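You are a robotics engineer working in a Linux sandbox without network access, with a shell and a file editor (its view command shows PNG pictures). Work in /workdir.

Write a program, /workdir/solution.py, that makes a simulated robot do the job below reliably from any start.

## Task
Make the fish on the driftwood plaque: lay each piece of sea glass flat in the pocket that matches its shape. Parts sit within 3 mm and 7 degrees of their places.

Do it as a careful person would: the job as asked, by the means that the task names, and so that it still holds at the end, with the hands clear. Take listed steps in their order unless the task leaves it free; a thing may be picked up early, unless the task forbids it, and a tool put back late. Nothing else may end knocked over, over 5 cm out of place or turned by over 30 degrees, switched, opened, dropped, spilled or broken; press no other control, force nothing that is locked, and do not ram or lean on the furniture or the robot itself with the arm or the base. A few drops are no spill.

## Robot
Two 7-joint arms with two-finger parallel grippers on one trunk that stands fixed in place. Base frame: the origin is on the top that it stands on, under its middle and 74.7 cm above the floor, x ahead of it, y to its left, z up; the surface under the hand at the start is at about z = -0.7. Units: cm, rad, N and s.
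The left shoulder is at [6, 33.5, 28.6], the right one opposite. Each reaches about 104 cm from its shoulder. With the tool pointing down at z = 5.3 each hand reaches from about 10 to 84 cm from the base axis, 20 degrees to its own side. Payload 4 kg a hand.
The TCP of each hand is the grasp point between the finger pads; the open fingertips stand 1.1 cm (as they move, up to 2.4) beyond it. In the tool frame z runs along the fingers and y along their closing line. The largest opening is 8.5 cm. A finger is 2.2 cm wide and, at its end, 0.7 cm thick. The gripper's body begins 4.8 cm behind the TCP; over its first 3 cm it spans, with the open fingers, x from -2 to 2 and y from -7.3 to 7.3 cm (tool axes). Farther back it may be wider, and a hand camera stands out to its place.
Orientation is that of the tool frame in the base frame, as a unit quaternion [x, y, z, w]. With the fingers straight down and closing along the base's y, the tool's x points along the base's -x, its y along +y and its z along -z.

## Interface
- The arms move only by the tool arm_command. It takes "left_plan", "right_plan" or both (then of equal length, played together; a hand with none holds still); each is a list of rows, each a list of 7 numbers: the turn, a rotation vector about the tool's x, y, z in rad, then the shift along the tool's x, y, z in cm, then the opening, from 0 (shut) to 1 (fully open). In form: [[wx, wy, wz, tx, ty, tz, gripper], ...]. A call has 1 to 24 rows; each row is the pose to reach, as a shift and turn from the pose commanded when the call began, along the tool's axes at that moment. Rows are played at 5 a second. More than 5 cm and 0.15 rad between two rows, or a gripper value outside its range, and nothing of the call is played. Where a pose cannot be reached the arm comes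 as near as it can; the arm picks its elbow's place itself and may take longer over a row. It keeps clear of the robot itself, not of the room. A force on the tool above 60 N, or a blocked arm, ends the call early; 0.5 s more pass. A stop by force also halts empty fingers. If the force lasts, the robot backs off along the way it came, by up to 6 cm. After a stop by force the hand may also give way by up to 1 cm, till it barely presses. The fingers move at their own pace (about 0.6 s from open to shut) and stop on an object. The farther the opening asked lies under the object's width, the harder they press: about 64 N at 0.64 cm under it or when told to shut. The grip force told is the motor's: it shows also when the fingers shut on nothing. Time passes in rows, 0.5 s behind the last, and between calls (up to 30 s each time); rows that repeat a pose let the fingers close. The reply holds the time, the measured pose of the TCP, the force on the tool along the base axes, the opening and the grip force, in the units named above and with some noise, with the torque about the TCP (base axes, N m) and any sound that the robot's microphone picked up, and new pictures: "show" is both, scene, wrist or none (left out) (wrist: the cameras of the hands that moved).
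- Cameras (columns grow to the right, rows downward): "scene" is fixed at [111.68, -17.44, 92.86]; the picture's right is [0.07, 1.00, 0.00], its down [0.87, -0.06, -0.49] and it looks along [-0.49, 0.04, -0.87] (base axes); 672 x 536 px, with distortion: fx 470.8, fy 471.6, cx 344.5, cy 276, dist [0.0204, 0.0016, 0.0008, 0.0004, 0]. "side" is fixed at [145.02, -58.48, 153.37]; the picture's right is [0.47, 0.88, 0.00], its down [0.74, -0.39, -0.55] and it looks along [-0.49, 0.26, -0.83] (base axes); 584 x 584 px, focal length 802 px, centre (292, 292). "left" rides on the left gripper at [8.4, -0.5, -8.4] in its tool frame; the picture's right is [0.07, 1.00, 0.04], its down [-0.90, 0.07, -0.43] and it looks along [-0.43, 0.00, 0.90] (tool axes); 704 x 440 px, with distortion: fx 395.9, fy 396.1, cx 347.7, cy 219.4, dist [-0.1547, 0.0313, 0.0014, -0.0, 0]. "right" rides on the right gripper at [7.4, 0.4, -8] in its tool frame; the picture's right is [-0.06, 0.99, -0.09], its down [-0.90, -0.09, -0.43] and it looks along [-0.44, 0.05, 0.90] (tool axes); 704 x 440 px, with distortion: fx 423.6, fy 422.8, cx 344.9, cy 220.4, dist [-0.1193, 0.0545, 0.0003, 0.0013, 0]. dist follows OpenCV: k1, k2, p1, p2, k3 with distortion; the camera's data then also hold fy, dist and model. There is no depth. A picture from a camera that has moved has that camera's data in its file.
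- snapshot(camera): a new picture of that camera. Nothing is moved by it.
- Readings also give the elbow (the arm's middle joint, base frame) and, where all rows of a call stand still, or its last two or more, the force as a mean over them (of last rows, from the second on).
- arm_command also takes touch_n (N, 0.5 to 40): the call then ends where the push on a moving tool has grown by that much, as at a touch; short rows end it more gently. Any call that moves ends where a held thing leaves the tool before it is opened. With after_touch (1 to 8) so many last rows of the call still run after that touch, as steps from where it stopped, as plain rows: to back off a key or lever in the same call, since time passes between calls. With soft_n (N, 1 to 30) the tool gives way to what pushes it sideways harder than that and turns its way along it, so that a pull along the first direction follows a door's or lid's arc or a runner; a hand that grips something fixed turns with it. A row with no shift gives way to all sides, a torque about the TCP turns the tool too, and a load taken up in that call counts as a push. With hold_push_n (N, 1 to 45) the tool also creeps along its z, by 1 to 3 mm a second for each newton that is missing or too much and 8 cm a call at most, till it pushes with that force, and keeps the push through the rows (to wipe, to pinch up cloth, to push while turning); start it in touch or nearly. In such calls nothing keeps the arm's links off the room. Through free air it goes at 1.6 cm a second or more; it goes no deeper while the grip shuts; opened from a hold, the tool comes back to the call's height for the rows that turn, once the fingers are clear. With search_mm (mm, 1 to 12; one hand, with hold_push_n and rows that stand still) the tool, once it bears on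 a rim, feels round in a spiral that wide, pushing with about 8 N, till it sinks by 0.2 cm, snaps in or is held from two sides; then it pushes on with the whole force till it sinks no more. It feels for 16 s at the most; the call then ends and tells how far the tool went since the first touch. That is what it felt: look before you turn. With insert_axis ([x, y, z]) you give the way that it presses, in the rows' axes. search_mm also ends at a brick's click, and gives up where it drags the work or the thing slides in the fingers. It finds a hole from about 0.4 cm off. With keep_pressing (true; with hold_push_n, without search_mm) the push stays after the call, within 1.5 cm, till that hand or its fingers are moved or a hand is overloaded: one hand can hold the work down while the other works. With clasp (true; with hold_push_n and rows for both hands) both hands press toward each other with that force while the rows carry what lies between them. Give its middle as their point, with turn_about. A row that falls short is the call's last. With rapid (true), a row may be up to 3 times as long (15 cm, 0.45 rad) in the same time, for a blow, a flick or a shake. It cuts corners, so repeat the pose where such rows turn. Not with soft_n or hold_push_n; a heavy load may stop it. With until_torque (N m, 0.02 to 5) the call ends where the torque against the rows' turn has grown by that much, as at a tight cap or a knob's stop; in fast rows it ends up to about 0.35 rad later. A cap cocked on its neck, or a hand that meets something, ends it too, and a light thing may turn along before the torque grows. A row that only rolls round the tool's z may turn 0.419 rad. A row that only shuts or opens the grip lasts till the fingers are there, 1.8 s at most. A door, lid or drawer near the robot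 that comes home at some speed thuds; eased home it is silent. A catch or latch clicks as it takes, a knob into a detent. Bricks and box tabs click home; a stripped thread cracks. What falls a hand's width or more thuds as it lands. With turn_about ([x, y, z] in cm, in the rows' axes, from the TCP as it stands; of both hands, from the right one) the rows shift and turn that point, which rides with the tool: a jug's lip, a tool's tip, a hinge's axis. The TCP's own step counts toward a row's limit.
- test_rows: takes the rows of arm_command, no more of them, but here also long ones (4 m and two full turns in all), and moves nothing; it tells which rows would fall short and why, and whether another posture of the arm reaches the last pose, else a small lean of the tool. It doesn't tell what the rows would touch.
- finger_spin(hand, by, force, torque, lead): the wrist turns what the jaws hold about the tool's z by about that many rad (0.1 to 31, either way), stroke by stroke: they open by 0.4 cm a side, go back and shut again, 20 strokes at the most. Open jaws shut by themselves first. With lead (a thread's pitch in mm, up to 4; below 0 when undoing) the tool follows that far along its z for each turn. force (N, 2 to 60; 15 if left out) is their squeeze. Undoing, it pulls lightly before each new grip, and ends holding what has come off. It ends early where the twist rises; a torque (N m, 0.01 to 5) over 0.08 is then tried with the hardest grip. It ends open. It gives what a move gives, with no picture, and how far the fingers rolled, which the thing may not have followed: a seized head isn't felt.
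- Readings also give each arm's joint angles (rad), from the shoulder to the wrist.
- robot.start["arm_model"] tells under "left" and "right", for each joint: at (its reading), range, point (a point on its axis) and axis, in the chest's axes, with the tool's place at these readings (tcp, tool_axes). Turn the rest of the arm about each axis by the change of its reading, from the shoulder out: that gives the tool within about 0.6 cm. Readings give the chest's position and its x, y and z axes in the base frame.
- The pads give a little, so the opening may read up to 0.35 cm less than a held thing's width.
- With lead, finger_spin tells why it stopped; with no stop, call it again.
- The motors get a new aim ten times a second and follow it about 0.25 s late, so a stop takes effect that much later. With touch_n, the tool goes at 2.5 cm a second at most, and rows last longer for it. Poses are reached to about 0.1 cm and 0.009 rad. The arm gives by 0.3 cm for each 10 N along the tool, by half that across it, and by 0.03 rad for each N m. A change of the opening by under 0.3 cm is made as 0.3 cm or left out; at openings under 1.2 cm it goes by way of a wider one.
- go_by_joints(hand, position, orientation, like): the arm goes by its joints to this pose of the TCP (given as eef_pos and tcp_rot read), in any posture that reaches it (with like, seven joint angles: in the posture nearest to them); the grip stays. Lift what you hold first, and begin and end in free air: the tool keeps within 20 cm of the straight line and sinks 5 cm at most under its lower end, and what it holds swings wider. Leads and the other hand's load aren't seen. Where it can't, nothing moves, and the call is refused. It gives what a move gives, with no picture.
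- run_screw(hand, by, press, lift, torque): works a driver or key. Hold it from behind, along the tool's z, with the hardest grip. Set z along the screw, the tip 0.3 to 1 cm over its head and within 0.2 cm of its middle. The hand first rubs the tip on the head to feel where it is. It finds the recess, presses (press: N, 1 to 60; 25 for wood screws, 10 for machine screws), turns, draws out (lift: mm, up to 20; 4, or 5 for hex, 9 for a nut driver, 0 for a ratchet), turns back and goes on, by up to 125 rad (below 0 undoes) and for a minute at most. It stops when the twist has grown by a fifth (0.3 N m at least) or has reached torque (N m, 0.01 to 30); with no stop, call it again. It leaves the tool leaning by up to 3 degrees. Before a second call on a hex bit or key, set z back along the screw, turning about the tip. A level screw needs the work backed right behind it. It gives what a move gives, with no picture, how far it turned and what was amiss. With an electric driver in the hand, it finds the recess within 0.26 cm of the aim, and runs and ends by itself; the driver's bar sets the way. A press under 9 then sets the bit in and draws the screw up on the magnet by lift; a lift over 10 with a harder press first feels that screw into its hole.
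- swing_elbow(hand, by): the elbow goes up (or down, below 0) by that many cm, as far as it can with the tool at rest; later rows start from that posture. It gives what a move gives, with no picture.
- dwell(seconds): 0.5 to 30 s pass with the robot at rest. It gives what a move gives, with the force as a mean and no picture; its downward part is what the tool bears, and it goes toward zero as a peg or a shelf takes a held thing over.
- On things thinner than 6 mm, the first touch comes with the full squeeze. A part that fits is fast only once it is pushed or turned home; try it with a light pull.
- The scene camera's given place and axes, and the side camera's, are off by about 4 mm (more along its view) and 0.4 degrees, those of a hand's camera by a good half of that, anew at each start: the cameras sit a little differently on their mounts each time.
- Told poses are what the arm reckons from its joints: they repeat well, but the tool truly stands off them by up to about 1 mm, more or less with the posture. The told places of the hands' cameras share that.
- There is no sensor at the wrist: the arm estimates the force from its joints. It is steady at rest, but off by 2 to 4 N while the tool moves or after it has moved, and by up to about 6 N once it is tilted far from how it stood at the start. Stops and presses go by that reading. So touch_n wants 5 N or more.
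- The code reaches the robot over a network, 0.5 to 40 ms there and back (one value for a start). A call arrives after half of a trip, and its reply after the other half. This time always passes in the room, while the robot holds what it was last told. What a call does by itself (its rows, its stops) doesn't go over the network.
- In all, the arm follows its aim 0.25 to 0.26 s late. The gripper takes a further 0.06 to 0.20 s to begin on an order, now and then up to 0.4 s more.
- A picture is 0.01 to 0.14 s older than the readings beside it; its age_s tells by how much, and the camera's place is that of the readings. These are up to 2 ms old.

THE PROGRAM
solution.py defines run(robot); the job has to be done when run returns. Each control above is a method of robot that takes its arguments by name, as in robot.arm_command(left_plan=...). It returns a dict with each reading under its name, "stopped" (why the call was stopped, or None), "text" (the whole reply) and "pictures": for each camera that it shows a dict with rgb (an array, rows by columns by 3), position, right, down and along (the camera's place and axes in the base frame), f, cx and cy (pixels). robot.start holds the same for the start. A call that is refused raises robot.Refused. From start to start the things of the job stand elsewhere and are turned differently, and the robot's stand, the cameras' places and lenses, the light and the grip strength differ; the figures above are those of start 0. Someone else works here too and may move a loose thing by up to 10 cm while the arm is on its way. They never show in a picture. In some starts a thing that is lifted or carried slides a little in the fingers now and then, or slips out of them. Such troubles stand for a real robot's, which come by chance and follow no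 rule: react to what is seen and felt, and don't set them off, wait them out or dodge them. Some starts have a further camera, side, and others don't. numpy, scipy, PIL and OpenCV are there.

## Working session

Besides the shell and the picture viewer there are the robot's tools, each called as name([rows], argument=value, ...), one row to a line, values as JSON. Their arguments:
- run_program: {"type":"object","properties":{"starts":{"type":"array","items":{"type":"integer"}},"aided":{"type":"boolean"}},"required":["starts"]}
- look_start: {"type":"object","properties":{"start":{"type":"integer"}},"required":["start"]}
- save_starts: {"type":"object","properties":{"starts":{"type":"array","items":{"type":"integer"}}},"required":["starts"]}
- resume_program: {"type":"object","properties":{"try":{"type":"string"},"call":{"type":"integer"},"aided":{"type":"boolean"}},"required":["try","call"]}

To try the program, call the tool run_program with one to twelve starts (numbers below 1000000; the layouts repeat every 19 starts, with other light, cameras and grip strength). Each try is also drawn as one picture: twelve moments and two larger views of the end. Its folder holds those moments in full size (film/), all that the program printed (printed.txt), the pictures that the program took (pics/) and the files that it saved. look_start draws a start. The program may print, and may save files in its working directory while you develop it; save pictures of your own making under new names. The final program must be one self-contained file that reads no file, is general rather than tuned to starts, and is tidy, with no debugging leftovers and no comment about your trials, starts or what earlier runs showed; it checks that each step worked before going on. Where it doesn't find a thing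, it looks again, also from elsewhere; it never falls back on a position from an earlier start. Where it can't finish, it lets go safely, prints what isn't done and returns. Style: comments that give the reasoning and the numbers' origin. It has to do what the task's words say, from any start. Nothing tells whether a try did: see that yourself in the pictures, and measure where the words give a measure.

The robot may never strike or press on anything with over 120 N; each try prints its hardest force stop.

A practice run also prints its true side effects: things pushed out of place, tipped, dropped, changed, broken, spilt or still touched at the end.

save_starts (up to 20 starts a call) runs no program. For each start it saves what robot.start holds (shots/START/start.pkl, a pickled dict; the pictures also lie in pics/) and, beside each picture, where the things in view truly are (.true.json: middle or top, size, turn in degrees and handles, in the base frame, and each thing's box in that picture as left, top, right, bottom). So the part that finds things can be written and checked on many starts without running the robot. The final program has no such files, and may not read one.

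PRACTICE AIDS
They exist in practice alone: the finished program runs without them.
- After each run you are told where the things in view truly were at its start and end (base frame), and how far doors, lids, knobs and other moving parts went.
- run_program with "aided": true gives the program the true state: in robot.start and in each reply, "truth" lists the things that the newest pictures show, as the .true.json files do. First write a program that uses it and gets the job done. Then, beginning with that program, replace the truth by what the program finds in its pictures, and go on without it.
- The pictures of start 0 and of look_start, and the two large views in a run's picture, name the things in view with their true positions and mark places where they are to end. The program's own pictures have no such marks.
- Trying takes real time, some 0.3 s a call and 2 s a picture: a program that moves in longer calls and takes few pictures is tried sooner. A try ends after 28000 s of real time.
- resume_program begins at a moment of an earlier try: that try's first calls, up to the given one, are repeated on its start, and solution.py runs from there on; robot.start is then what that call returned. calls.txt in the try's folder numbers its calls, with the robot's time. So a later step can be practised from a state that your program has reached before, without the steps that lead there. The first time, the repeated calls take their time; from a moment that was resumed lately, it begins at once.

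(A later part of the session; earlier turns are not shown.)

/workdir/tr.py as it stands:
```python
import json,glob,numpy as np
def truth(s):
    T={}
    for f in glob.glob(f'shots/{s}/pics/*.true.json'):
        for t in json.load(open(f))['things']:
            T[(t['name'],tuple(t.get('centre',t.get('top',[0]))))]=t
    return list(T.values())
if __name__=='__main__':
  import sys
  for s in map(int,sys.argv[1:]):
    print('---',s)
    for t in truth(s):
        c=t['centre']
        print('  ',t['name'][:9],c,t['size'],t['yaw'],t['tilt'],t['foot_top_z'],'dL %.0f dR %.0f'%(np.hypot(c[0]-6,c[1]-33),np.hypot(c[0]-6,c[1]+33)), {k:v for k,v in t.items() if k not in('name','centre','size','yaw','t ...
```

```bash
cd /workdir/runs/003_start2; ls . pics film; cat calls.txt | cut -c1-200; grep -v "^left\|^right_\|^chest" printed.txt | cut -c1-600
```

```text
.:
calls.txt
film
film.png
log.pkl
pics
printed.txt
solution.py

film:
00_0s.png
01_0s.png
02_4s.png
03_4s.png
04_11s.png
05_11s.png
06_16s.png
07_16s.png
08_22s.png
09_22s.png
10_22s.png
11_22s.png

pics:
000_left.json
000_left.png
000_right.json
000_right.png
000_scene.json
000_scene.png
000_side.json
000_side.png
002_right.json
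002_right.png
004_right.json
004_right.png
006_right.json
006_right.png
006_scene.json
006_scene.png
007_right.json
007_right.png
009_right.json
009_right.png
011_right.json
011_right.png
013_right.json
013_right.png
016_right.json
016_right.png
018_right.json
018_right.png
020_right.json
020_right.png
023_right.json
023_right.png
025_right.json
025_right.png
027_right.json
027_right.png
029_right.json
029_right.png
1 0.1 s test_rows
2 1.4 s arm_command
3 1.4 s test_rows
4 2.5 s arm_command
5 2.5 s test_rows
6 4.0 s arm_command
7 4.0 s snapshot
8 4.1 s test_rows
9 5.4 s arm_command
10 5.4 s test_rows
11 8.1 s arm_command
12 8.1 s test_rows
13 11.0 s arm_command
14 11.0 s test_rows
15 11.9 s arm_command
16 12.0 s test_rows
17 14.4 s arm_command
18 14.4 s test_rows
19 16.1 s arm_command
20 16.1 s test_rows
21 18.1 s arm_command
22 18.1 s test_rows
23 19.0 s arm_command
24 19.0 s test_rows
25 21.1 s arm_command
26 21.1 s test_rows
27 22.0 s arm_command
/workdir/runs/003_start2 2 3.13.15 (main, Aug  5 2026, 12:25:43) [GCC 15.3.0] ['Refused', '__class__', '__copy__', '__deepcopy__', '__delattr__', '__dict__', '__dir__', '__doc__', '__eq__', '__firstlineno__', '__format__', '__ge__', '__getattr__', '__getattribute__', '__getstate__', '__gt__', '__hash__', '__init__', '__init_subclass__', '__le__', '__lt__', '__module__', '__ne__', '__new__', '__reduce__', '__reduce_ex__', '__repr__', '__setattr__', '__sizeof__', '__static_attributes__', '__str__', '__subclasshook__', '__weakref__', '_answer', '_n', 'start']
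[{'name': 'sea glass piece', 'centre': [43.7, -29.6, 0.0], 'size': [5.0, 5.4, 1.5], 'yaw': -97.0, 'tilt': 0, 'foot_top_z': [-0.8, 0.7]}, {'name': 'sea glass piece', 'centre': [50.5, -11.8, 0.0], 'size': [3.4, 6.2, 1.5], 'yaw': -21.0, 'tilt': 0, 'foot_top_z': [-0.8, 0.7]}, {'name': 'sea glass piece', 'centre': [14.9, 2.8, 0.0], 'size': [3.4, 6.3, 1.5], 'yaw': 179.0, 'tilt': 0, 'foot_top_z': [-0.8, 0.7]}, {'name': 'sea glass piece', 'centre': [24.8, -36.6, 0.0], 'size': [3.5, 5.8, 1.5], 'yaw': 146.0, 'tilt': 0, 'foot_top_z': [-0.8, 0.7]}, {'name': 'sea glass piece', 'centre': [57.7, 10.5, 0.0], 
{'stopped': None, 'text': 'every row is in reach', 'every row is in reach': '', 'truth': [{'name': 'sea glass piece', 'centre': [43.7, -29.6, 0.0], 'size': [5.0, 5.4, 1.5], 'yaw': -97.0, 'tilt': 0, 'foot_top_z': [-0.8, 0.7]}, {'name': 'sea glass piece', 'centre': [50.5, -11.8, 0.0], 'size': [3.4, 6.2, 1.5], 'yaw': -21.0, 'tilt': 0, 'foot_top_z': [-0.8, 0.7]}, {'name': 'sea glass piece', 'centre': [14.9, 2.8, 0.0], 'size': [3.4, 6.3, 1.5], 'yaw': 179.0, 'tilt': 0, 'foot_top_z': [-0.8, 0.7]}, {'name': 'sea glass piece', 'centre': [24.8, -36.6, 0.0], 'size': [3.5, 5.8, 1.5], 'yaw': 146.0, 'tilt':
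t: 1.4
right joints allow a turn about the tool's z of: [6.283, -1.571]
{'stopped': None, 'text': 'every row is in reach', 'every row is in reach': '', 'truth': [{'name': 'sea glass piece', 'centre': [43.7, -29.6, 0.0], 'size': [5.0, 5.4, 1.5], 'yaw': -97.0, 'tilt': 0, 'foot_top_z': [-0.8, 0.7]}, {'name': 'sea glass piece', 'centre': [50.5, -11.8, 0.0], 'size': [3.4, 6.2, 1.5], 'yaw': -21.0, 'tilt': 0, 'foot_top_z': [-0.8, 0.7]}, {'name': 'sea glass piece', 'centre': [14.9, 2.8, 0.0], 'size': [3.4, 6.3, 1.5], 'yaw': 179.0, 'tilt': 0, 'foot_top_z': [-0.8, 0.7]}, {'name': 'sea glass piece', 'centre': [24.8, -36.6, 0.0], 'size': [3.5, 5.8, 1.5], 'yaw': 146.0, 'tilt':
t: 2.5
right joints allow a turn about the tool's z of: [6.283, -1.571]
{'stopped': None, 'text': 'every row is in reach', 'every row is in reach': '', 'truth': [{'name': 'sea glass piece', 'centre': [43.7, -29.6, 0.0], 'size': [5.0, 5.4, 1.5], 'yaw': -97.0, 'tilt': 0, 'foot_top_z': [-0.8, 0.7]}, {'name': 'sea glass piece', 'centre': [50.5, -11.8, 0.0], 'size': [3.4, 6.2, 1.5], 'yaw': -21.0, 'tilt': 0, 'foot_top_z': [-0.8, 0.7]}, {'name': 'sea glass piece', 'centre': [14.9, 2.8, 0.0], 'size': [3.4, 6.3, 1.5], 'yaw': 179.0, 'tilt': 0, 'foot_top_z': [-0.8, 0.7]}, {'name': 'sea glass piece', 'centre': [24.8, -36.6, 0.0], 'size': [3.5, 5.8, 1.5], 'yaw': 146.0, 'tilt':
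t: 4.0
right joints allow a turn about the tool's z of: [6.283, -1.571]
dict_keys(['stopped', 'text', 'taken', 'truth', 'pictures']) taken
{'stopped': None, 'text': 'every row is in reach', 'every row is in reach': '', 'truth': [{'name': 'sea glass piece', 'centre': [43.7, -29.6, 0.0], 'size': [5.0, 5.4, 1.5], 'yaw': -97.0, 'tilt': 0, 'foot_top_z': [-0.8, 0.7]}, {'name': 'sea glass piece', 'centre': [50.5, -11.8, 0.0], 'size': [3.4, 6.2, 1.5], 'yaw': -21.0, 'tilt': 0, 'foot_top_z': [-0.8, 0.7]}, {'name': 'sea glass piece', 'centre': [14.9, 2.8, 0.0], 'size': [3.4, 6.3, 1.5], 'yaw': 179.0, 'tilt': 0, 'foot_top_z': [-0.8, 0.7]}, {'name': 'sea glass piece', 'centre': [24.8, -36.6, 0.0], 'size': [3.5, 5.8, 1.5], 'yaw': 146.0, 'tilt':
t: 5.4
right joints allow a turn about the tool's z of: [6.283, -1.92]
{'stopped': None, 'text': 'every row is in reach', 'every row is in reach': '', 'truth': [{'name': 'sea glass piece', 'centre': [43.7, -29.6, 0.0], 'size': [5.0, 5.4, 1.5], 'yaw': -97.0, 'tilt': 0, 'foot_top_z': [-0.8, 0.7]}, {'name': 'sea glass piece', 'centre': [50.5, -11.8, 0.0], 'size': [3.4, 6.2, 1.5], 'yaw': -21.0, 'tilt': 0, 'foot_top_z': [-0.8, 0.7]}, {'name': 'sea glass piece', 'centre': [14.9, 2.8, 0.0], 'size': [3.4, 6.3, 1.5], 'yaw': 179.0, 'tilt': 0, 'foot_top_z': [-0.8, 0.7]}, {'name': 'sea glass piece', 'centre': [24.8, -36.6, 0.0], 'size': [3.5, 5.8, 1.5], 'yaw': 146.0, 'tilt':
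t: 8.1
right joints allow a turn about the tool's z of: [6.283, -0.349]
{'stopped': None, 'text': 'every row is in reach', 'every row is in reach': '', 'truth': [{'name': 'sea glass piece', 'centre': [43.7, -29.6, 0.0], 'size': [5.0, 5.4, 1.5], 'yaw': -97.0, 'tilt': 0, 'foot_top_z': [-0.8, 0.7]}, {'name': 'sea glass piece', 'centre': [50.5, -11.8, 0.0], 'size': [3.4, 6.2, 1.5], 'yaw': -21.0, 'tilt': 0, 'foot_top_z': [-0.8, 0.7]}, {'name': 'sea glass piece', 'centre': [14.9, 2.8, 0.0], 'size': [3.4, 6.3, 1.5], 'yaw': 179.0, 'tilt': 0, 'foot_top_z': [-0.8, 0.7]}, {'name': 'sea glass piece', 'centre': [24.8, -36.6, 0.0], 'size': [3.5, 5.8, 1.5], 'yaw': 146.0, 'tilt':
t: 11.0
right joints allow a turn about the tool's z of: [6.283, -1.222]
{'stopped': None, 'text': 'every row is in reach', 'every row is in reach': '', 'truth': [{'name': 'sea glass piece', 'centre': [43.7, -29.6, 0.0], 'size': [5.0, 5.4, 1.5], 'yaw': -97.0, 'tilt': 0, 'foot_top_z': [-0.8, 0.7]}, {'name': 'sea glass piece', 'centre': [50.5, -11.8, 0.0], 'size': [3.4, 6.2, 1.5], 'yaw': -21.0, 'tilt': 0, 'foot_top_z': [-0.8, 0.7]}, {'name': 'sea glass piece', 'centre': [14.9, 2.8, 0.0], 'size': [3.4, 6.3, 1.5], 'yaw': 179.0, 'tilt': 0, 'foot_top_z': [-0.8, 0.7]}, {'name': 'sea glass piece', 'centre': [24.8, -36.6, 0.0], 'size': [3.5, 5.8, 1.5], 'yaw': 146.0, 'tilt':
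t: 11.9
right joints allow a turn about the tool's z of: [6.283, -1.222]
{'stopped': None, 'text': 'every row is in reach', 'every row is in reach': '', 'truth': [{'name': 'sea glass piece', 'centre': [43.7, -29.6, 0.0], 'size': [5.0, 5.4, 1.5], 'yaw': -97.0, 'tilt': 0, 'foot_top_z': [-0.8, 0.7]}, {'name': 'sea glass piece', 'centre': [50.5, -11.8, 0.0], 'size': [3.4, 6.2, 1.5], 'yaw': -21.0, 'tilt': 0, 'foot_top_z': [-0.8, 0.7]}, {'name': 'sea glass piece', 'centre': [14.9, 2.8, 0.0], 'size': [3.4, 6.3, 1.5], 'yaw': 179.0, 'tilt': 0, 'foot_top_z': [-0.8, 0.7]}, {'name': 'sea glass piece', 'centre': [24.8, -36.6, 0.0], 'size': [3.5, 5.8, 1.5], 'yaw': 146.0, 'tilt':
t: 14.4
right joints allow a turn about the tool's z of: [6.283, -1.222]
{'stopped': None, 'text': 'every row is in reach', 'every row is in reach': '', 'truth': [{'name': 'sea glass piece', 'centre': [43.7, -29.6, 0.0], 'size': [5.0, 5.4, 1.5], 'yaw': -97.0, 'tilt': 0, 'foot_top_z': [-0.8, 0.7]}, {'name': 'sea glass piece', 'centre': [50.5, -11.8, 0.0], 'size': [3.4, 6.2, 1.5], 'yaw': -21.0, 'tilt': 0, 'foot_top_z': [-0.8, 0.7]}, {'name': 'sea glass piece', 'centre': [14.9, 2.8, 0.0], 'size': [3.4, 6.3, 1.5], 'yaw': 179.0, 'tilt': 0, 'foot_top_z': [-0.8, 0.7]}, {'name': 'sea glass piece', 'centre': [24.8, -36.6, 0.0], 'size': [3.5, 5.8, 1.5], 'yaw': 146.0, 'tilt':
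t: 16.1
right joints allow a turn about the tool's z of: [6.283, -1.222]
{'stopped': None, 'text': 'every row is in reach', 'every row is in reach': '', 'truth': [{'name': 'sea glass piece', 'centre': [43.7, -29.6, 0.0], 'size': [5.0, 5.4, 1.5], 'yaw': -97.0, 'tilt': 0, 'foot_top_z': [-0.8, 0.7]}, {'name': 'sea glass piece', 'centre': [50.5, -11.8, 0.0], 'size': [3.4, 6.2, 1.5], 'yaw': -21.0, 'tilt': 0, 'foot_top_z': [-0.8, 0.7]}, {'name': 'sea glass piece', 'centre': [14.9, 2.8, 0.0], 'size': [3.4, 6.3, 1.5], 'yaw': 179.0, 'tilt': 0, 'foot_top_z': [-0.8, 0.7]}, {'name': 'sea glass piece', 'centre': [24.8, -36.6, 0.0], 'size': [3.5, 5.8, 1.5], 'yaw': 146.0, 'tilt':
t: 18.1
right joints allow a turn about the tool's z of: [5.585, -0.873]
{'stopped': None, 'text': 'every row is in reach', 'every row is in reach': '', 'truth': [{'name': 'sea glass piece', 'centre': [43.7, -29.6, 0.0], 'size': [5.0, 5.4, 1.5], 'yaw': -97.0, 'tilt': 0, 'foot_top_z': [-0.8, 0.7]}, {'name': 'sea glass piece', 'centre': [50.5, -11.8, 0.0], 'size': [3.4, 6.2, 1.5], 'yaw': -21.0, 'tilt': 0, 'foot_top_z': [-0.8, 0.7]}, {'name': 'sea glass piece', 'centre': [14.9, 2.8, 0.0], 'size': [3.4, 6.3, 1.5], 'yaw': 179.0, 'tilt': 0, 'foot_top_z': [-0.8, 0.7]}, {'name': 'sea glass piece', 'centre': [24.8, -36.6, 0.0], 'size': [3.5, 5.8, 1.5], 'yaw': 146.0, 'tilt':
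t: 19.0
right joints allow a turn about the tool's z of: [5.76, -0.873]
{'stopped': None, 'text': 'every row is in reach', 'every row is in reach': '', 'truth': [{'name': 'sea glass piece', 'centre': [43.7, -29.6, 0.0], 'size': [5.0, 5.4, 1.5], 'yaw': -97.0, 'tilt': 0, 'foot_top_z': [-0.8, 0.7]}, {'name': 'sea glass piece', 'centre': [50.5, -11.8, 0.0], 'size': [3.4, 6.2, 1.5], 'yaw': -21.0, 'tilt': 0, 'foot_top_z': [-0.8, 0.7]}, {'name': 'sea glass piece', 'centre': [14.9, 2.8, 0.0], 'size': [3.4, 6.3, 1.5], 'yaw': 179.0, 'tilt': 0, 'foot_top_z': [-0.8, 0.7]}, {'name': 'sea glass piece', 'centre': [24.8, -36.6, 0.0], 'size': [3.5, 5.8, 1.5], 'yaw': 146.0, 'tilt':
t: 21.1
right joints allow a turn about the tool's z of: [6.283, -1.396]
{'stopped': None, 'text': 'every row is in reach', 'every row is in reach': '', 'truth': [{'name': 'sea glass piece', 'centre': [43.7, -29.6, 0.0], 'size': [5.0, 5.4, 1.5], 'yaw': -97.0, 'tilt': 0, 'foot_top_z': [-0.8, 0.7]}, {'name': 'sea glass piece', 'centre': [50.5, -11.8, 0.0], 'size': [3.4, 6.2, 1.5], 'yaw': -21.0, 'tilt': 0, 'foot_top_z': [-0.8, 0.7]}, {'name': 'sea glass piece', 'centre': [14.9, 2.8, 0.0], 'size': [3.4, 6.3, 1.5], 'yaw': 179.0, 'tilt': 0, 'foot_top_z': [-0.8, 0.7]}, {'name': 'sea glass piece', 'centre': [24.8, -36.6, 0.0], 'size': [3.5, 5.8, 1.5], 'yaw': 146.0, 'tilt':
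t: 22.0
right joints allow a turn about the tool's z of: [6.283, -1.396]
```

View /workdir/runs/003_start2/film.png

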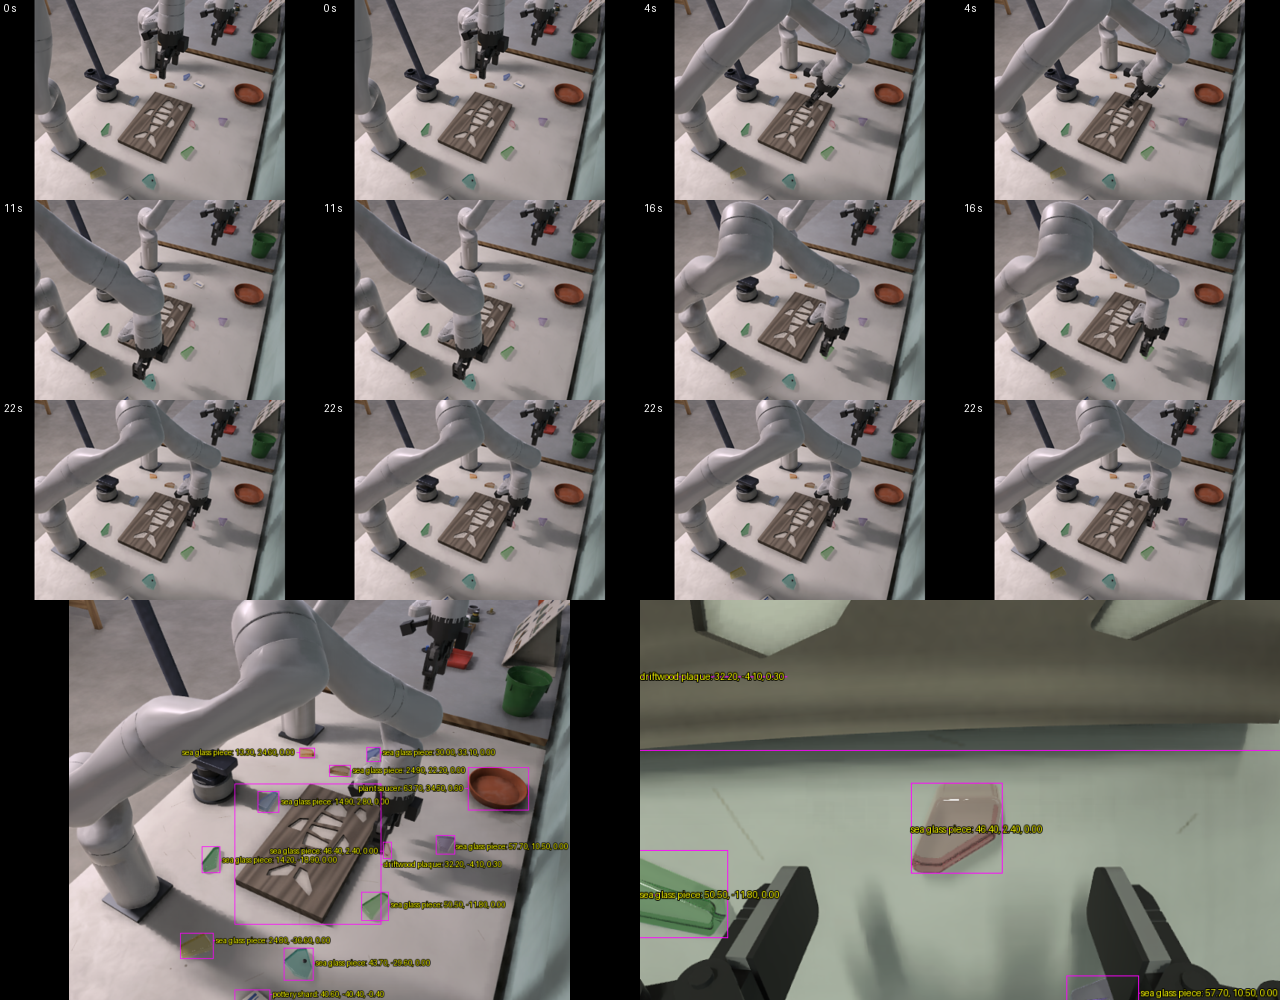

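View /workdir/runs/002_start6/pics/000_side.png

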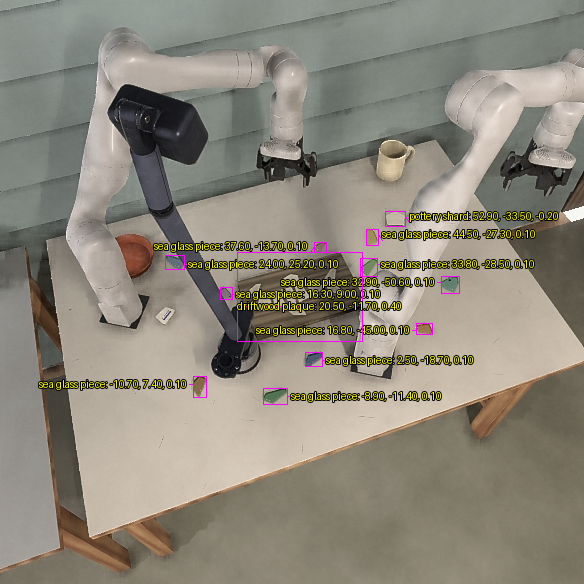

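```bash
cd /workdir; cat > tile.py <<'E'
import sys,cv2,numpy as np
def tile(ims,out,cols=2,scale=1):
    h=max(i.shape[0] for i in ims);w=max(i.shape[1] for i in ims)
    ims=[np.pad(i,((0,h-i.shape[0]),(0,w-i.shape[1]),(0,0))) for i in ims]
    while len(ims)%cols: ims.append(ims[0]*0)
    im=np.vstack([np.hstack(ims[i:i+cols]) for i in range(0,len(ims),cols)])
    cv2.imwrite(out,cv2.resize(im,None,fx=scale,fy=scale,interpolation=cv2.INTER_CUBIC if scale>1 else cv2.INTER_AREA))
if __name__=='__main__':
    ims=[]
    for f in sys.argv[4:]:
        im=cv2.imread(f);cv2.putText(im,f.split('/')[-1],(5,15),0,.5,(0,0,255));ims.append(im)
    tile(ims,sys.argv[1],int(sys.argv[2]),float(sys.argv[3]))
E
P=runs/003_start2/pics; python3 tile.py v/a.png 2 1.3 $P/002_right.png $P/004_right.png $P/009_right.png $P/011_right.png; python3 tile.py v/b.png 2 1.3 $P/013_right.png $P/016_right.png $P/020_right.png $P/025_right.png
```

```text
(no output)
```

View /workdir/v/a.png

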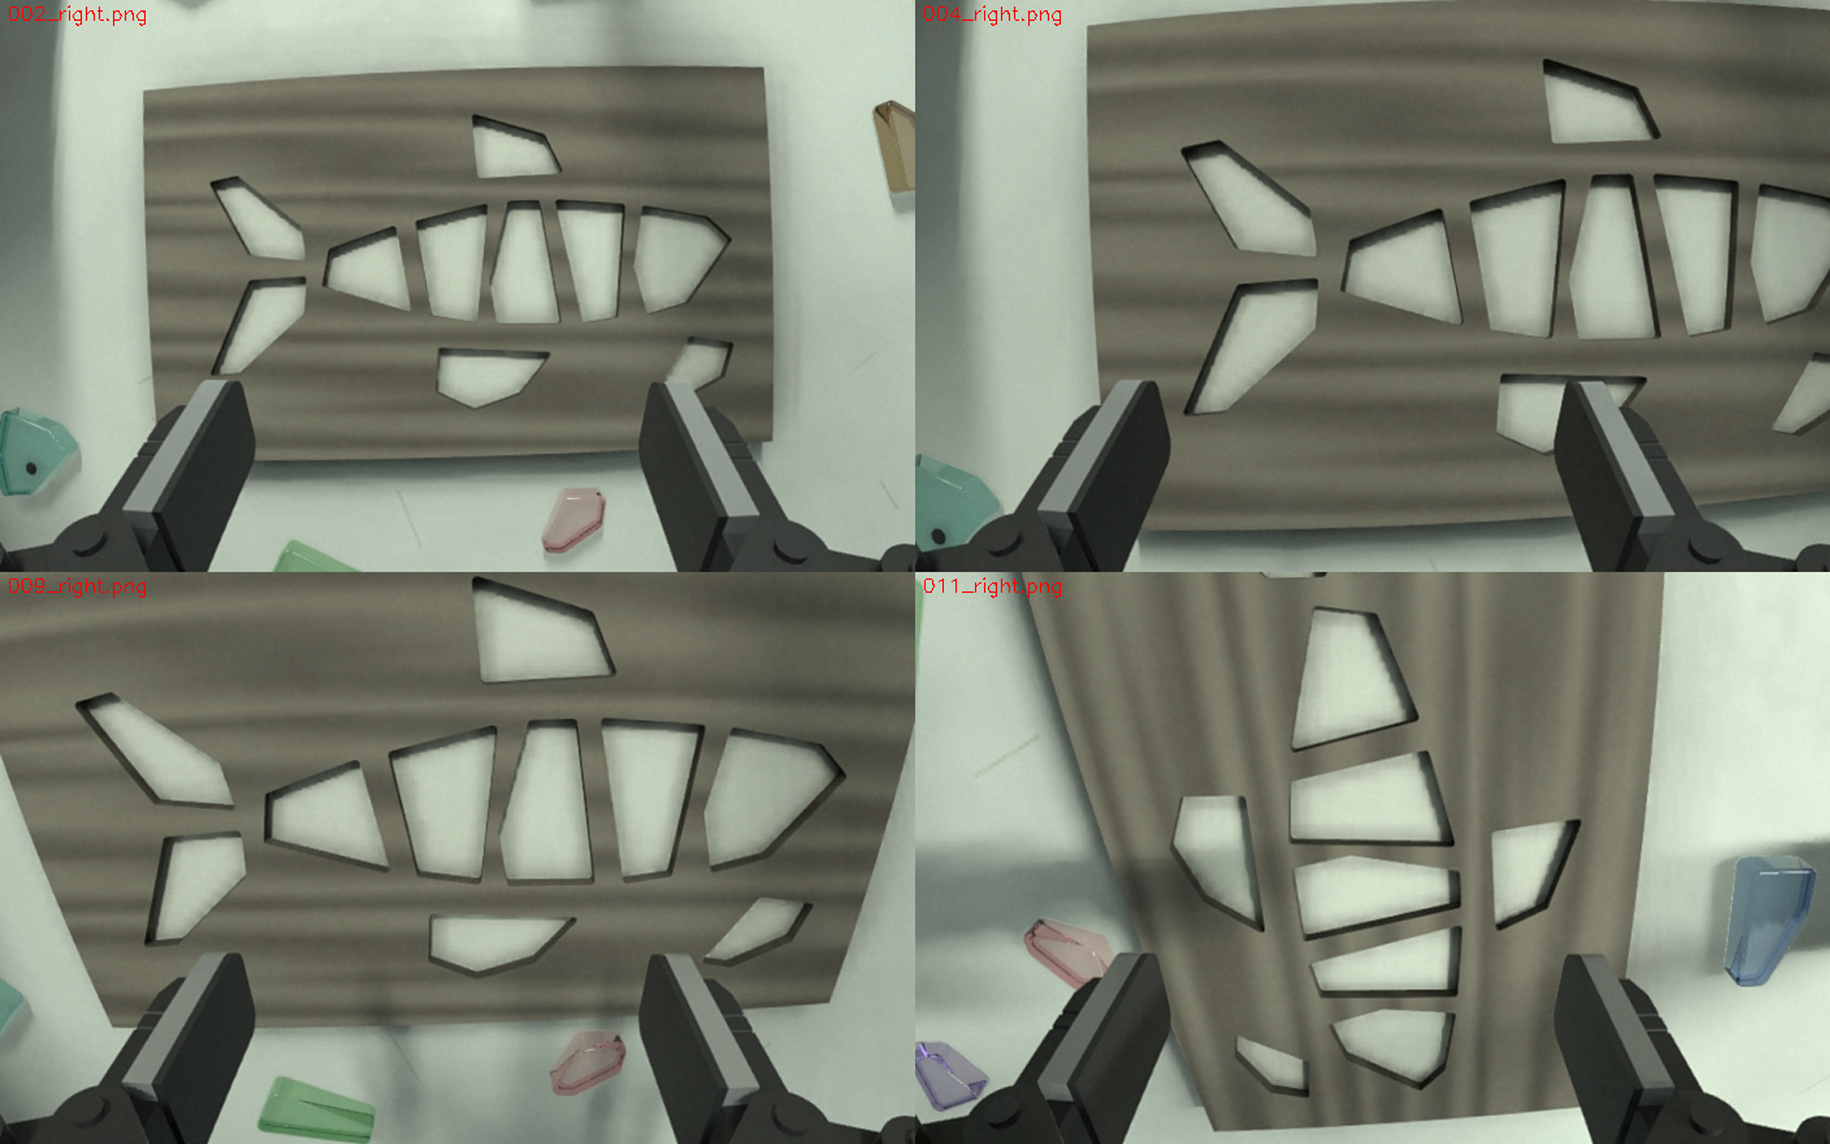

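View /workdir/v/b.png

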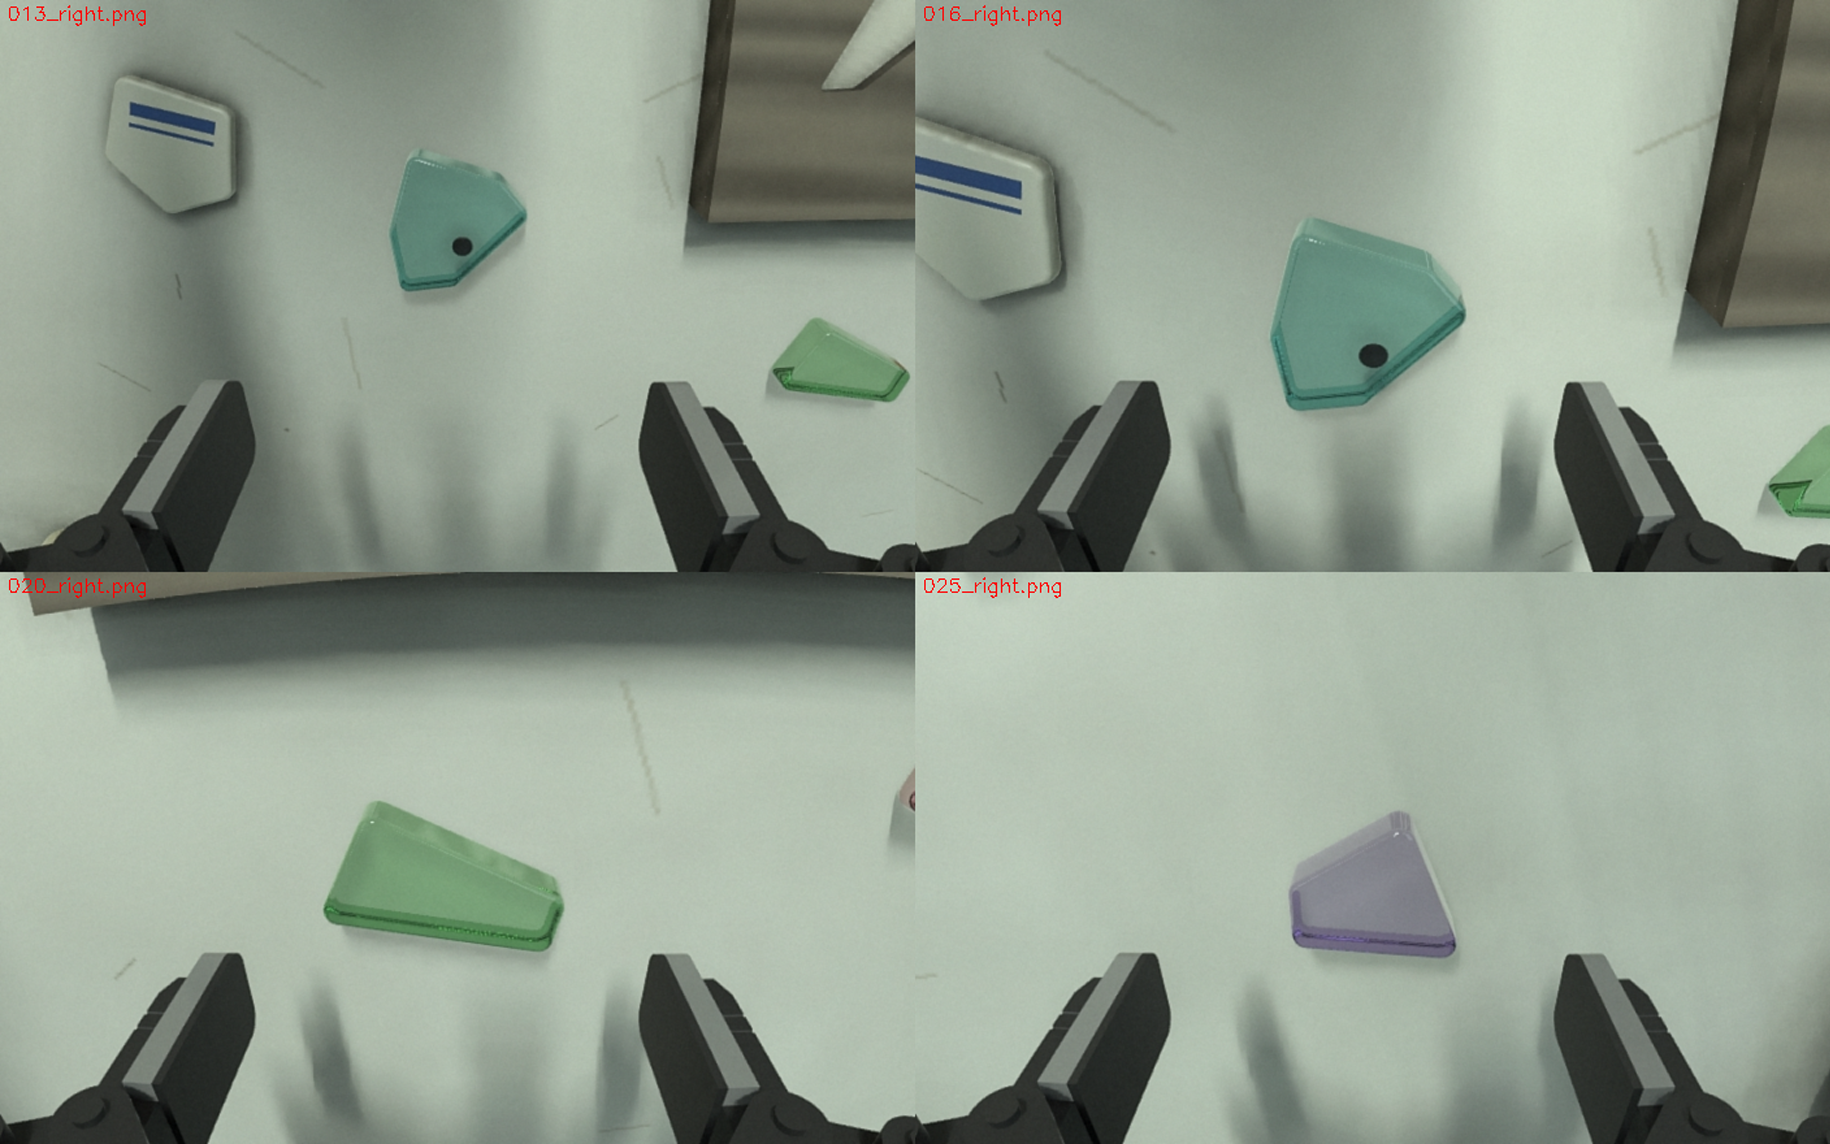

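```bash
cd /workdir; cat > cam.py <<'E'
import numpy as np, cv2
from scipy.spatial.transform import Rotation as Rot
from scipy.ndimage import map_coordinates
class Cam:
    def __init__(s,p,corr=None):
        s.pic=p;s.rgb=p['rgb'];s.p=np.array(p['position'],float)
        R=np.array([p['right'],p['down'],p['along']],float).T
        u,_,v=np.linalg.svd(R);s.R=u@v
        if corr is not None:
            s.p=s.p+s.R@corr[:3];s.R=s.R@Rot.from_rotvec(corr[3:6]).as_matrix()
        s.f=np.array([p['f'],p.get('fy',p['f'])]);s.c=np.array([p['cx'],p['cy']]);s.d=np.array(p.get('dist',np.zeros(5)),float)
        if corr is not None and len(corr)>6:
            s.f=s.f*(1+corr[6]);s.c=s.c+corr[7:9];s.d=s.d+[corr[9],0,0,0,0]
    def proj(s,X):
        Y=(np.asarray(X,float)-s.p)@s.R;x=Y[...,0]/Y[...,2];y=Y[...,1]/Y[...,2]
        k1,k2,p1,p2,k3=s.d;r=x*x+y*y;g=1+r*(k1+r*(k2+r*k3))
        return np.stack([x*g+2*p1*x*y+p2*(r+2*x*x),y*g+p1*(r+2*y*y)+2*p2*x*y],-1)*s.f+s.c
    def rays(s,uv):
        K=np.array([[s.f[0],0,s.c[0]],[0,s.f[1],s.c[1]],[0,0,1]])
        n=cv2.undistortPointsIter(np.asarray(uv,float).reshape(-1,1,2),K,s.d,None,None,(3,30,1e-9)).reshape(-1,2)
        return np.c_[n,np.ones(len(n))]@s.R.T
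    def back(s,uv,z):
        d=s.rays(uv);return s.p+d*((z-s.p[2])/d[:,2])[:,None]
    def ortho(s,c,half,res,z,img=None):
        a=np.arange(-half,half,res);X,Y=np.meshgrid(c[0]+a,c[1]-a)
        uv=s.proj(np.stack([X,Y,X*0+z],-1)).astype(np.float32)
        return cv2.remap(s.rgb if img is None else img,uv[...,0],uv[...,1],cv2.INTER_LINEAR)
def rot2(a): return np.array([[np.cos(a),-np.sin(a)],[np.sin(a),np.cos(a)]])
E
python3 - <<'E'
import tr,numpy as np
A=[]
for s in range(19):
    T=tr.truth(s);pl=[t for t in T if 'plaque' in t['name']][0];k=pl['size'][0]/32
    import json,glob
    for f in glob.glob(f'shots/{s}/pics/*.true.json'):
        g=[t for t in json.load(open(f))['things'] if 'glass' in t['name']]
        if len(g)==10: A.append(np.array([t['size'] for t in g]+[pl['size']])/k);break
A=np.array(A);print(len(A));print(np.c_[A.mean(0),A.std(0)].round(3))
import pickle,cv2
from cam import *
L=pickle.load(open('runs/003_start2/log.pkl','rb'))
print({k:v for k,v in L[1].items() if k not in('truth','pictures','text')})
print({k:v for k,v in L[3]['pictures']['right'].items() if k!='rgb'},{k:v for k,v in L[4]['pictures']['right'].items() if k!='rgb'})
for i in (1,3):
  c=Cam(L[i]['pictures']['right']);g=c.rgb.mean(2)
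  cs,_=cv2.findContours((g>125).astype(np.uint8),cv2.RETR_LIST,cv2.CHAIN_APPROX_NONE)
  for k in cs:
    if len(k)<50: continue
    P=((c.back(k[:,0],1.1)[:,:2]-[32.2,-4.1])@rot2(np.radians(-88))/1.05).astype(np.float32)
    if 4<cv2.contourArea(P)<30: print(i,cv2.approxPolyDP(cv2.convexHull(P),.15,True)[:,0].astype(float).round(2).tolist())
E
```

```text
19
[[4.8000e+00 5.0970e+00 1.4000e+00 3.0000e-02 3.1000e-02 2.5000e-02]
 [3.1920e+00 5.8920e+00 1.4000e+00 3.1000e-02 2.9000e-02 2.5000e-02]
 [3.2510e+00 5.9710e+00 1.4000e+00 2.5000e-02 3.6000e-02 2.5000e-02]
 [3.3200e+00 5.4840e+00 1.4000e+00 3.3000e-02 3.1000e-02 2.5000e-02]
 [4.0830e+00 3.8020e+00 1.4000e+00 3.2000e-02 2.4000e-02 2.5000e-02]
 [4.8200e+00 4.6990e+00 1.4000e+00 3.0000e-02 2.9000e-02 2.5000e-02]
 [4.4180e+00 4.1470e+00 1.4000e+00 2.6000e-02 3.4000e-02 2.5000e-02]
 [5.2240e+00 2.9600e+00 1.4000e+00 2.9000e-02 2.2000e-02 2.5000e-02]
 [4.0040e+00 2.8540e+00 1.4000e+00 2.1000e-02 2.2000e-02 2.5000e-02]
 [3.6430e+00 3.0550e+00 1.4000e+00 3.3000e-02 2.4000e-02 2.5000e-02]
 [3.2000e+01 1.9235e+01 2.0260e+00 0.0000e+00 3.4000e-02 2.5000e-02]]
{'stopped': None, 't': 1.4, 'left_eef_pos': [42.28, 34.22, 26.15], 'left_tcp_rot': [-0.001, 1.0, 0.0, 0.001], 'left_contact_force': [0.1, -0.1, 0.1], 'left_ft_torque': [0.02, 0.02, 0.0], 'left_finger_gap': 8.52, 'left_grip_force': 0.0, 'left_joint angles': [2.096, -0.792, 1.388, 1.84, 0.778, 1.51, 2.297], 'left_elbow': [21.7, 57.99, 58.6], 'right_eef_pos': [36.2, -4.04, 19.95], 'right_tcp_rot': [-0.002, 0.975, 0.0, -0.224], 'right_contact_force': [-1.1, -0.3, 1.5], 'right_ft_torque': [-0.01, -0.26, -0.19], 'right_finger_gap': 8.52, 'right_grip_force': 0.0, 'right_joint angles': [0.438, 0.646, -0.248, 1.428, -0.126, 1.445, 2.522], 'right_elbow': [29.11, -22.8, 62.31], "right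 joints allow a turn about the tool's z of": [6.283, -1.571], 'chest position': [-0.02, 0.0, 28.6], 'chest axes': [[1.0, 0.0, 0.0], [0.0, 1.0, 0.0], [0.0, 0.0, 1.0]]}
{'position': array([32.7 ,  2.35, 22.86]), 'right': array([ 0.0033,  1.    , -0.0078]), 'down': array([ 0.9992, -0.003 ,  0.0411]), 'along': array([ 0.041 , -0.008 , -0.9991]), 'f': 441.5, 'cx': 355.7, 'cy': 227.5, 'fy': 442.5, 'dist': array([-0.1279,  0.015 ,  0.001 ,  0.0009,  0.    ]), 'model': 'radial', 'age_s': 0.121} {'position': array([32.7 ,  2.35, 22.88]), 'right': array([ 0.0035,  1.    , -0.0075]), 'down': array([ 0.9991, -0.0031,  0.0412]), 'along': array([ 0.0412, -0.0077, -0.9991]), 'f': 441.5, 'cx': 355.7, 'cy': 227.5, 'fy': 442.5, 'dist': array([-0.1279,  0.015 ,  0.001 ,  0.0009,  0.    ]), 'model': 'radial', 'age_s': 0.127}
1 [[11.96, 5.47], [13.09, 5.45], [13.46, 5.71], [18.4, 12.41], [16.79, 12.44]]
1 [[1.07, 6.24], [-0.52, 7.08], [-2.82, 6.43], [-4.02, 4.91], [0.88, 4.62]]
1 [[-11.58, 4.48], [-10.28, 6.27], [-13.79, 13.51], [-15.47, 13.57], [-13.09, 4.8]]
1 [[7.65, 0.85], [9.72, 0.84], [10.35, 1.08], [12.15, 5.06], [11.17, 5.01], [7.91, 2.33]]
1 [[2.48, 2.18], [2.93, -1.37], [3.97, -1.21], [6.15, -0.39], [6.33, 0.89]]
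1 [[-12.51, -1.45], [-10.63, -1.94], [-9.23, -2.04], [-8.83, 0.47], [-9.52, 2.57], [-11.2, 2.23], [-13.24, -0.33], [-13.05, -0.92]]
1 [[-1.46, -2.3], [1.83, -1.65], [1.2, 2.47], [-0.27, 2.78], [-0.86, 2.67]]
1 [[-5.06, -2.46], [-6.15, 2.97], [-7.66, 2.76], [-8.18, -2.19]]
1 [[-2.81, -2.52], [-2.55, -2.21], [-1.61, 1.22], [-1.88, 2.83], [-4.85, 2.99], [-4.16, -2.35]]
1 [[11.94, -4.1], [10.33, -0.94], [7.66, -0.58], [7.75, -1.81], [10.63, -4.22]]
1 [[-1.02, -6.63], [-1.27, -4.23], [-5.0, -4.39], [-4.4, -5.76], [-1.54, -6.68]]
3 [[-13.76, 12.43], [-13.11, 10.62], [3.74, 10.55], [4.49, 11.93]]
3 [[0.99, 6.19], [-0.35, 7.01], [-1.04, 7.07], [-2.87, 6.47], [-4.0, 4.91], [0.83, 4.57]]
3 [[3.03, 4.33], [4.13, 4.5], [7.81, 9.41], [6.62, 9.43]]
3 [[-11.55, 4.48], [-10.46, 6.13], [-10.2, 6.95], [-15.84, 10.31], [-17.01, 10.35], [-14.25, 5.2], [-12.52, 4.53]]
3 [[7.72, 0.88], [10.22, 1.04], [12.08, 5.0], [11.33, 5.05], [7.99, 2.32]]
3 [[2.48, 2.15], [3.02, -1.38], [6.1, -0.38], [6.28, 0.89]]
3 [[-1.41, -2.34], [1.8, -1.61], [1.25, 2.43], [-0.79, 2.84]]
3 [[-12.77, -1.26], [-11.3, -1.82], [-10.03, -2.04], [-9.31, -1.92], [-8.84, 0.68], [-9.35, 2.49], [-10.11, 2.57], [-11.56, 1.96], [-13.22, -0.25], [-13.19, -0.82]]
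3 [[-2.75, -2.47], [-1.69, 1.21], [-1.95, 2.92], [-4.94, 2.98], [-4.17, -2.45]]
3 [[-5.01, -2.41], [-6.12, 2.93], [-7.73, 2.85], [-8.24, -2.15], [-6.42, -2.45]]
3 [[11.86, -4.05], [10.23, -0.85], [7.75, -0.46], [7.85, -2.01], [10.55, -4.25]]
3 [[-1.1, -6.58], [-1.23, -4.26], [-5.13, -4.39], [-4.42, -5.76], [-2.02, -6.57]]
3 [[12.67, -11.38], [12.43, -9.64], [-0.01, -9.71]]
```

```bash
cd /workdir; cat > rect.py <<'E'
import pickle,cv2,numpy as np
from cam import *
from tile import tile
def rect(p,o,a,b,ra,rb,res,step=10):
    c=Cam(p);A,B=np.meshgrid(np.arange(ra[0],ra[1],res),np.arange(rb[1],rb[0],-res))
    uv=c.proj(np.array(o)+A[...,None]*np.array(a)+B[...,None]*np.array(b)).astype(np.float32)
    im=cv2.remap(((c.rgb[...,::-1]/255)**.7*255).astype(np.uint8),uv[...,0],uv[...,1],cv2.INTER_CUBIC)
    for x in range(-200,200,step):
        u=int((x-ra[0])/res);v=int((rb[1]-x)/res)
        if 0<=u<im.shape[1]: im[::3,u]=(0,0,255);cv2.putText(im,str(x),(u,12),0,.4,(0,255,255))
        if 0<=v<im.shape[0]: im[v,::3]=(0,0,255);cv2.putText(im,str(x),(0,v),0,.4,(0,255,255))
    return im
S=lambda s:pickle.load(open(f'shots/{s}/start.pkl','rb'))
if __name__=='__main__':
    X,Y,Z=np.eye(3)
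    tile([rect(S(s)['pictures'][c],[0,0,0],X,Z,(-30,30),(-5,100),.15) for s,c in[(15,'scene'),(12,'scene'),(4,'side')]]+[rect(S(6)['pictures']['side'],[0,0,0],Y,Z,(-30,30),(-5,100),.15)],'v/a.png',4)
    tile([rect(S(s)['pictures'][c],S(s)[h+'_eef_pos'],a,Z,(-15,15),(-4,40),.07,5) for s,c,h,a in[(7,'scene','right',X),(9,'scene','right',X),(11,'scene','left',X),(19,'side','right',Y)]],'v/b.png',4)
E
python3 rect.py
```

```text
(no output)
```

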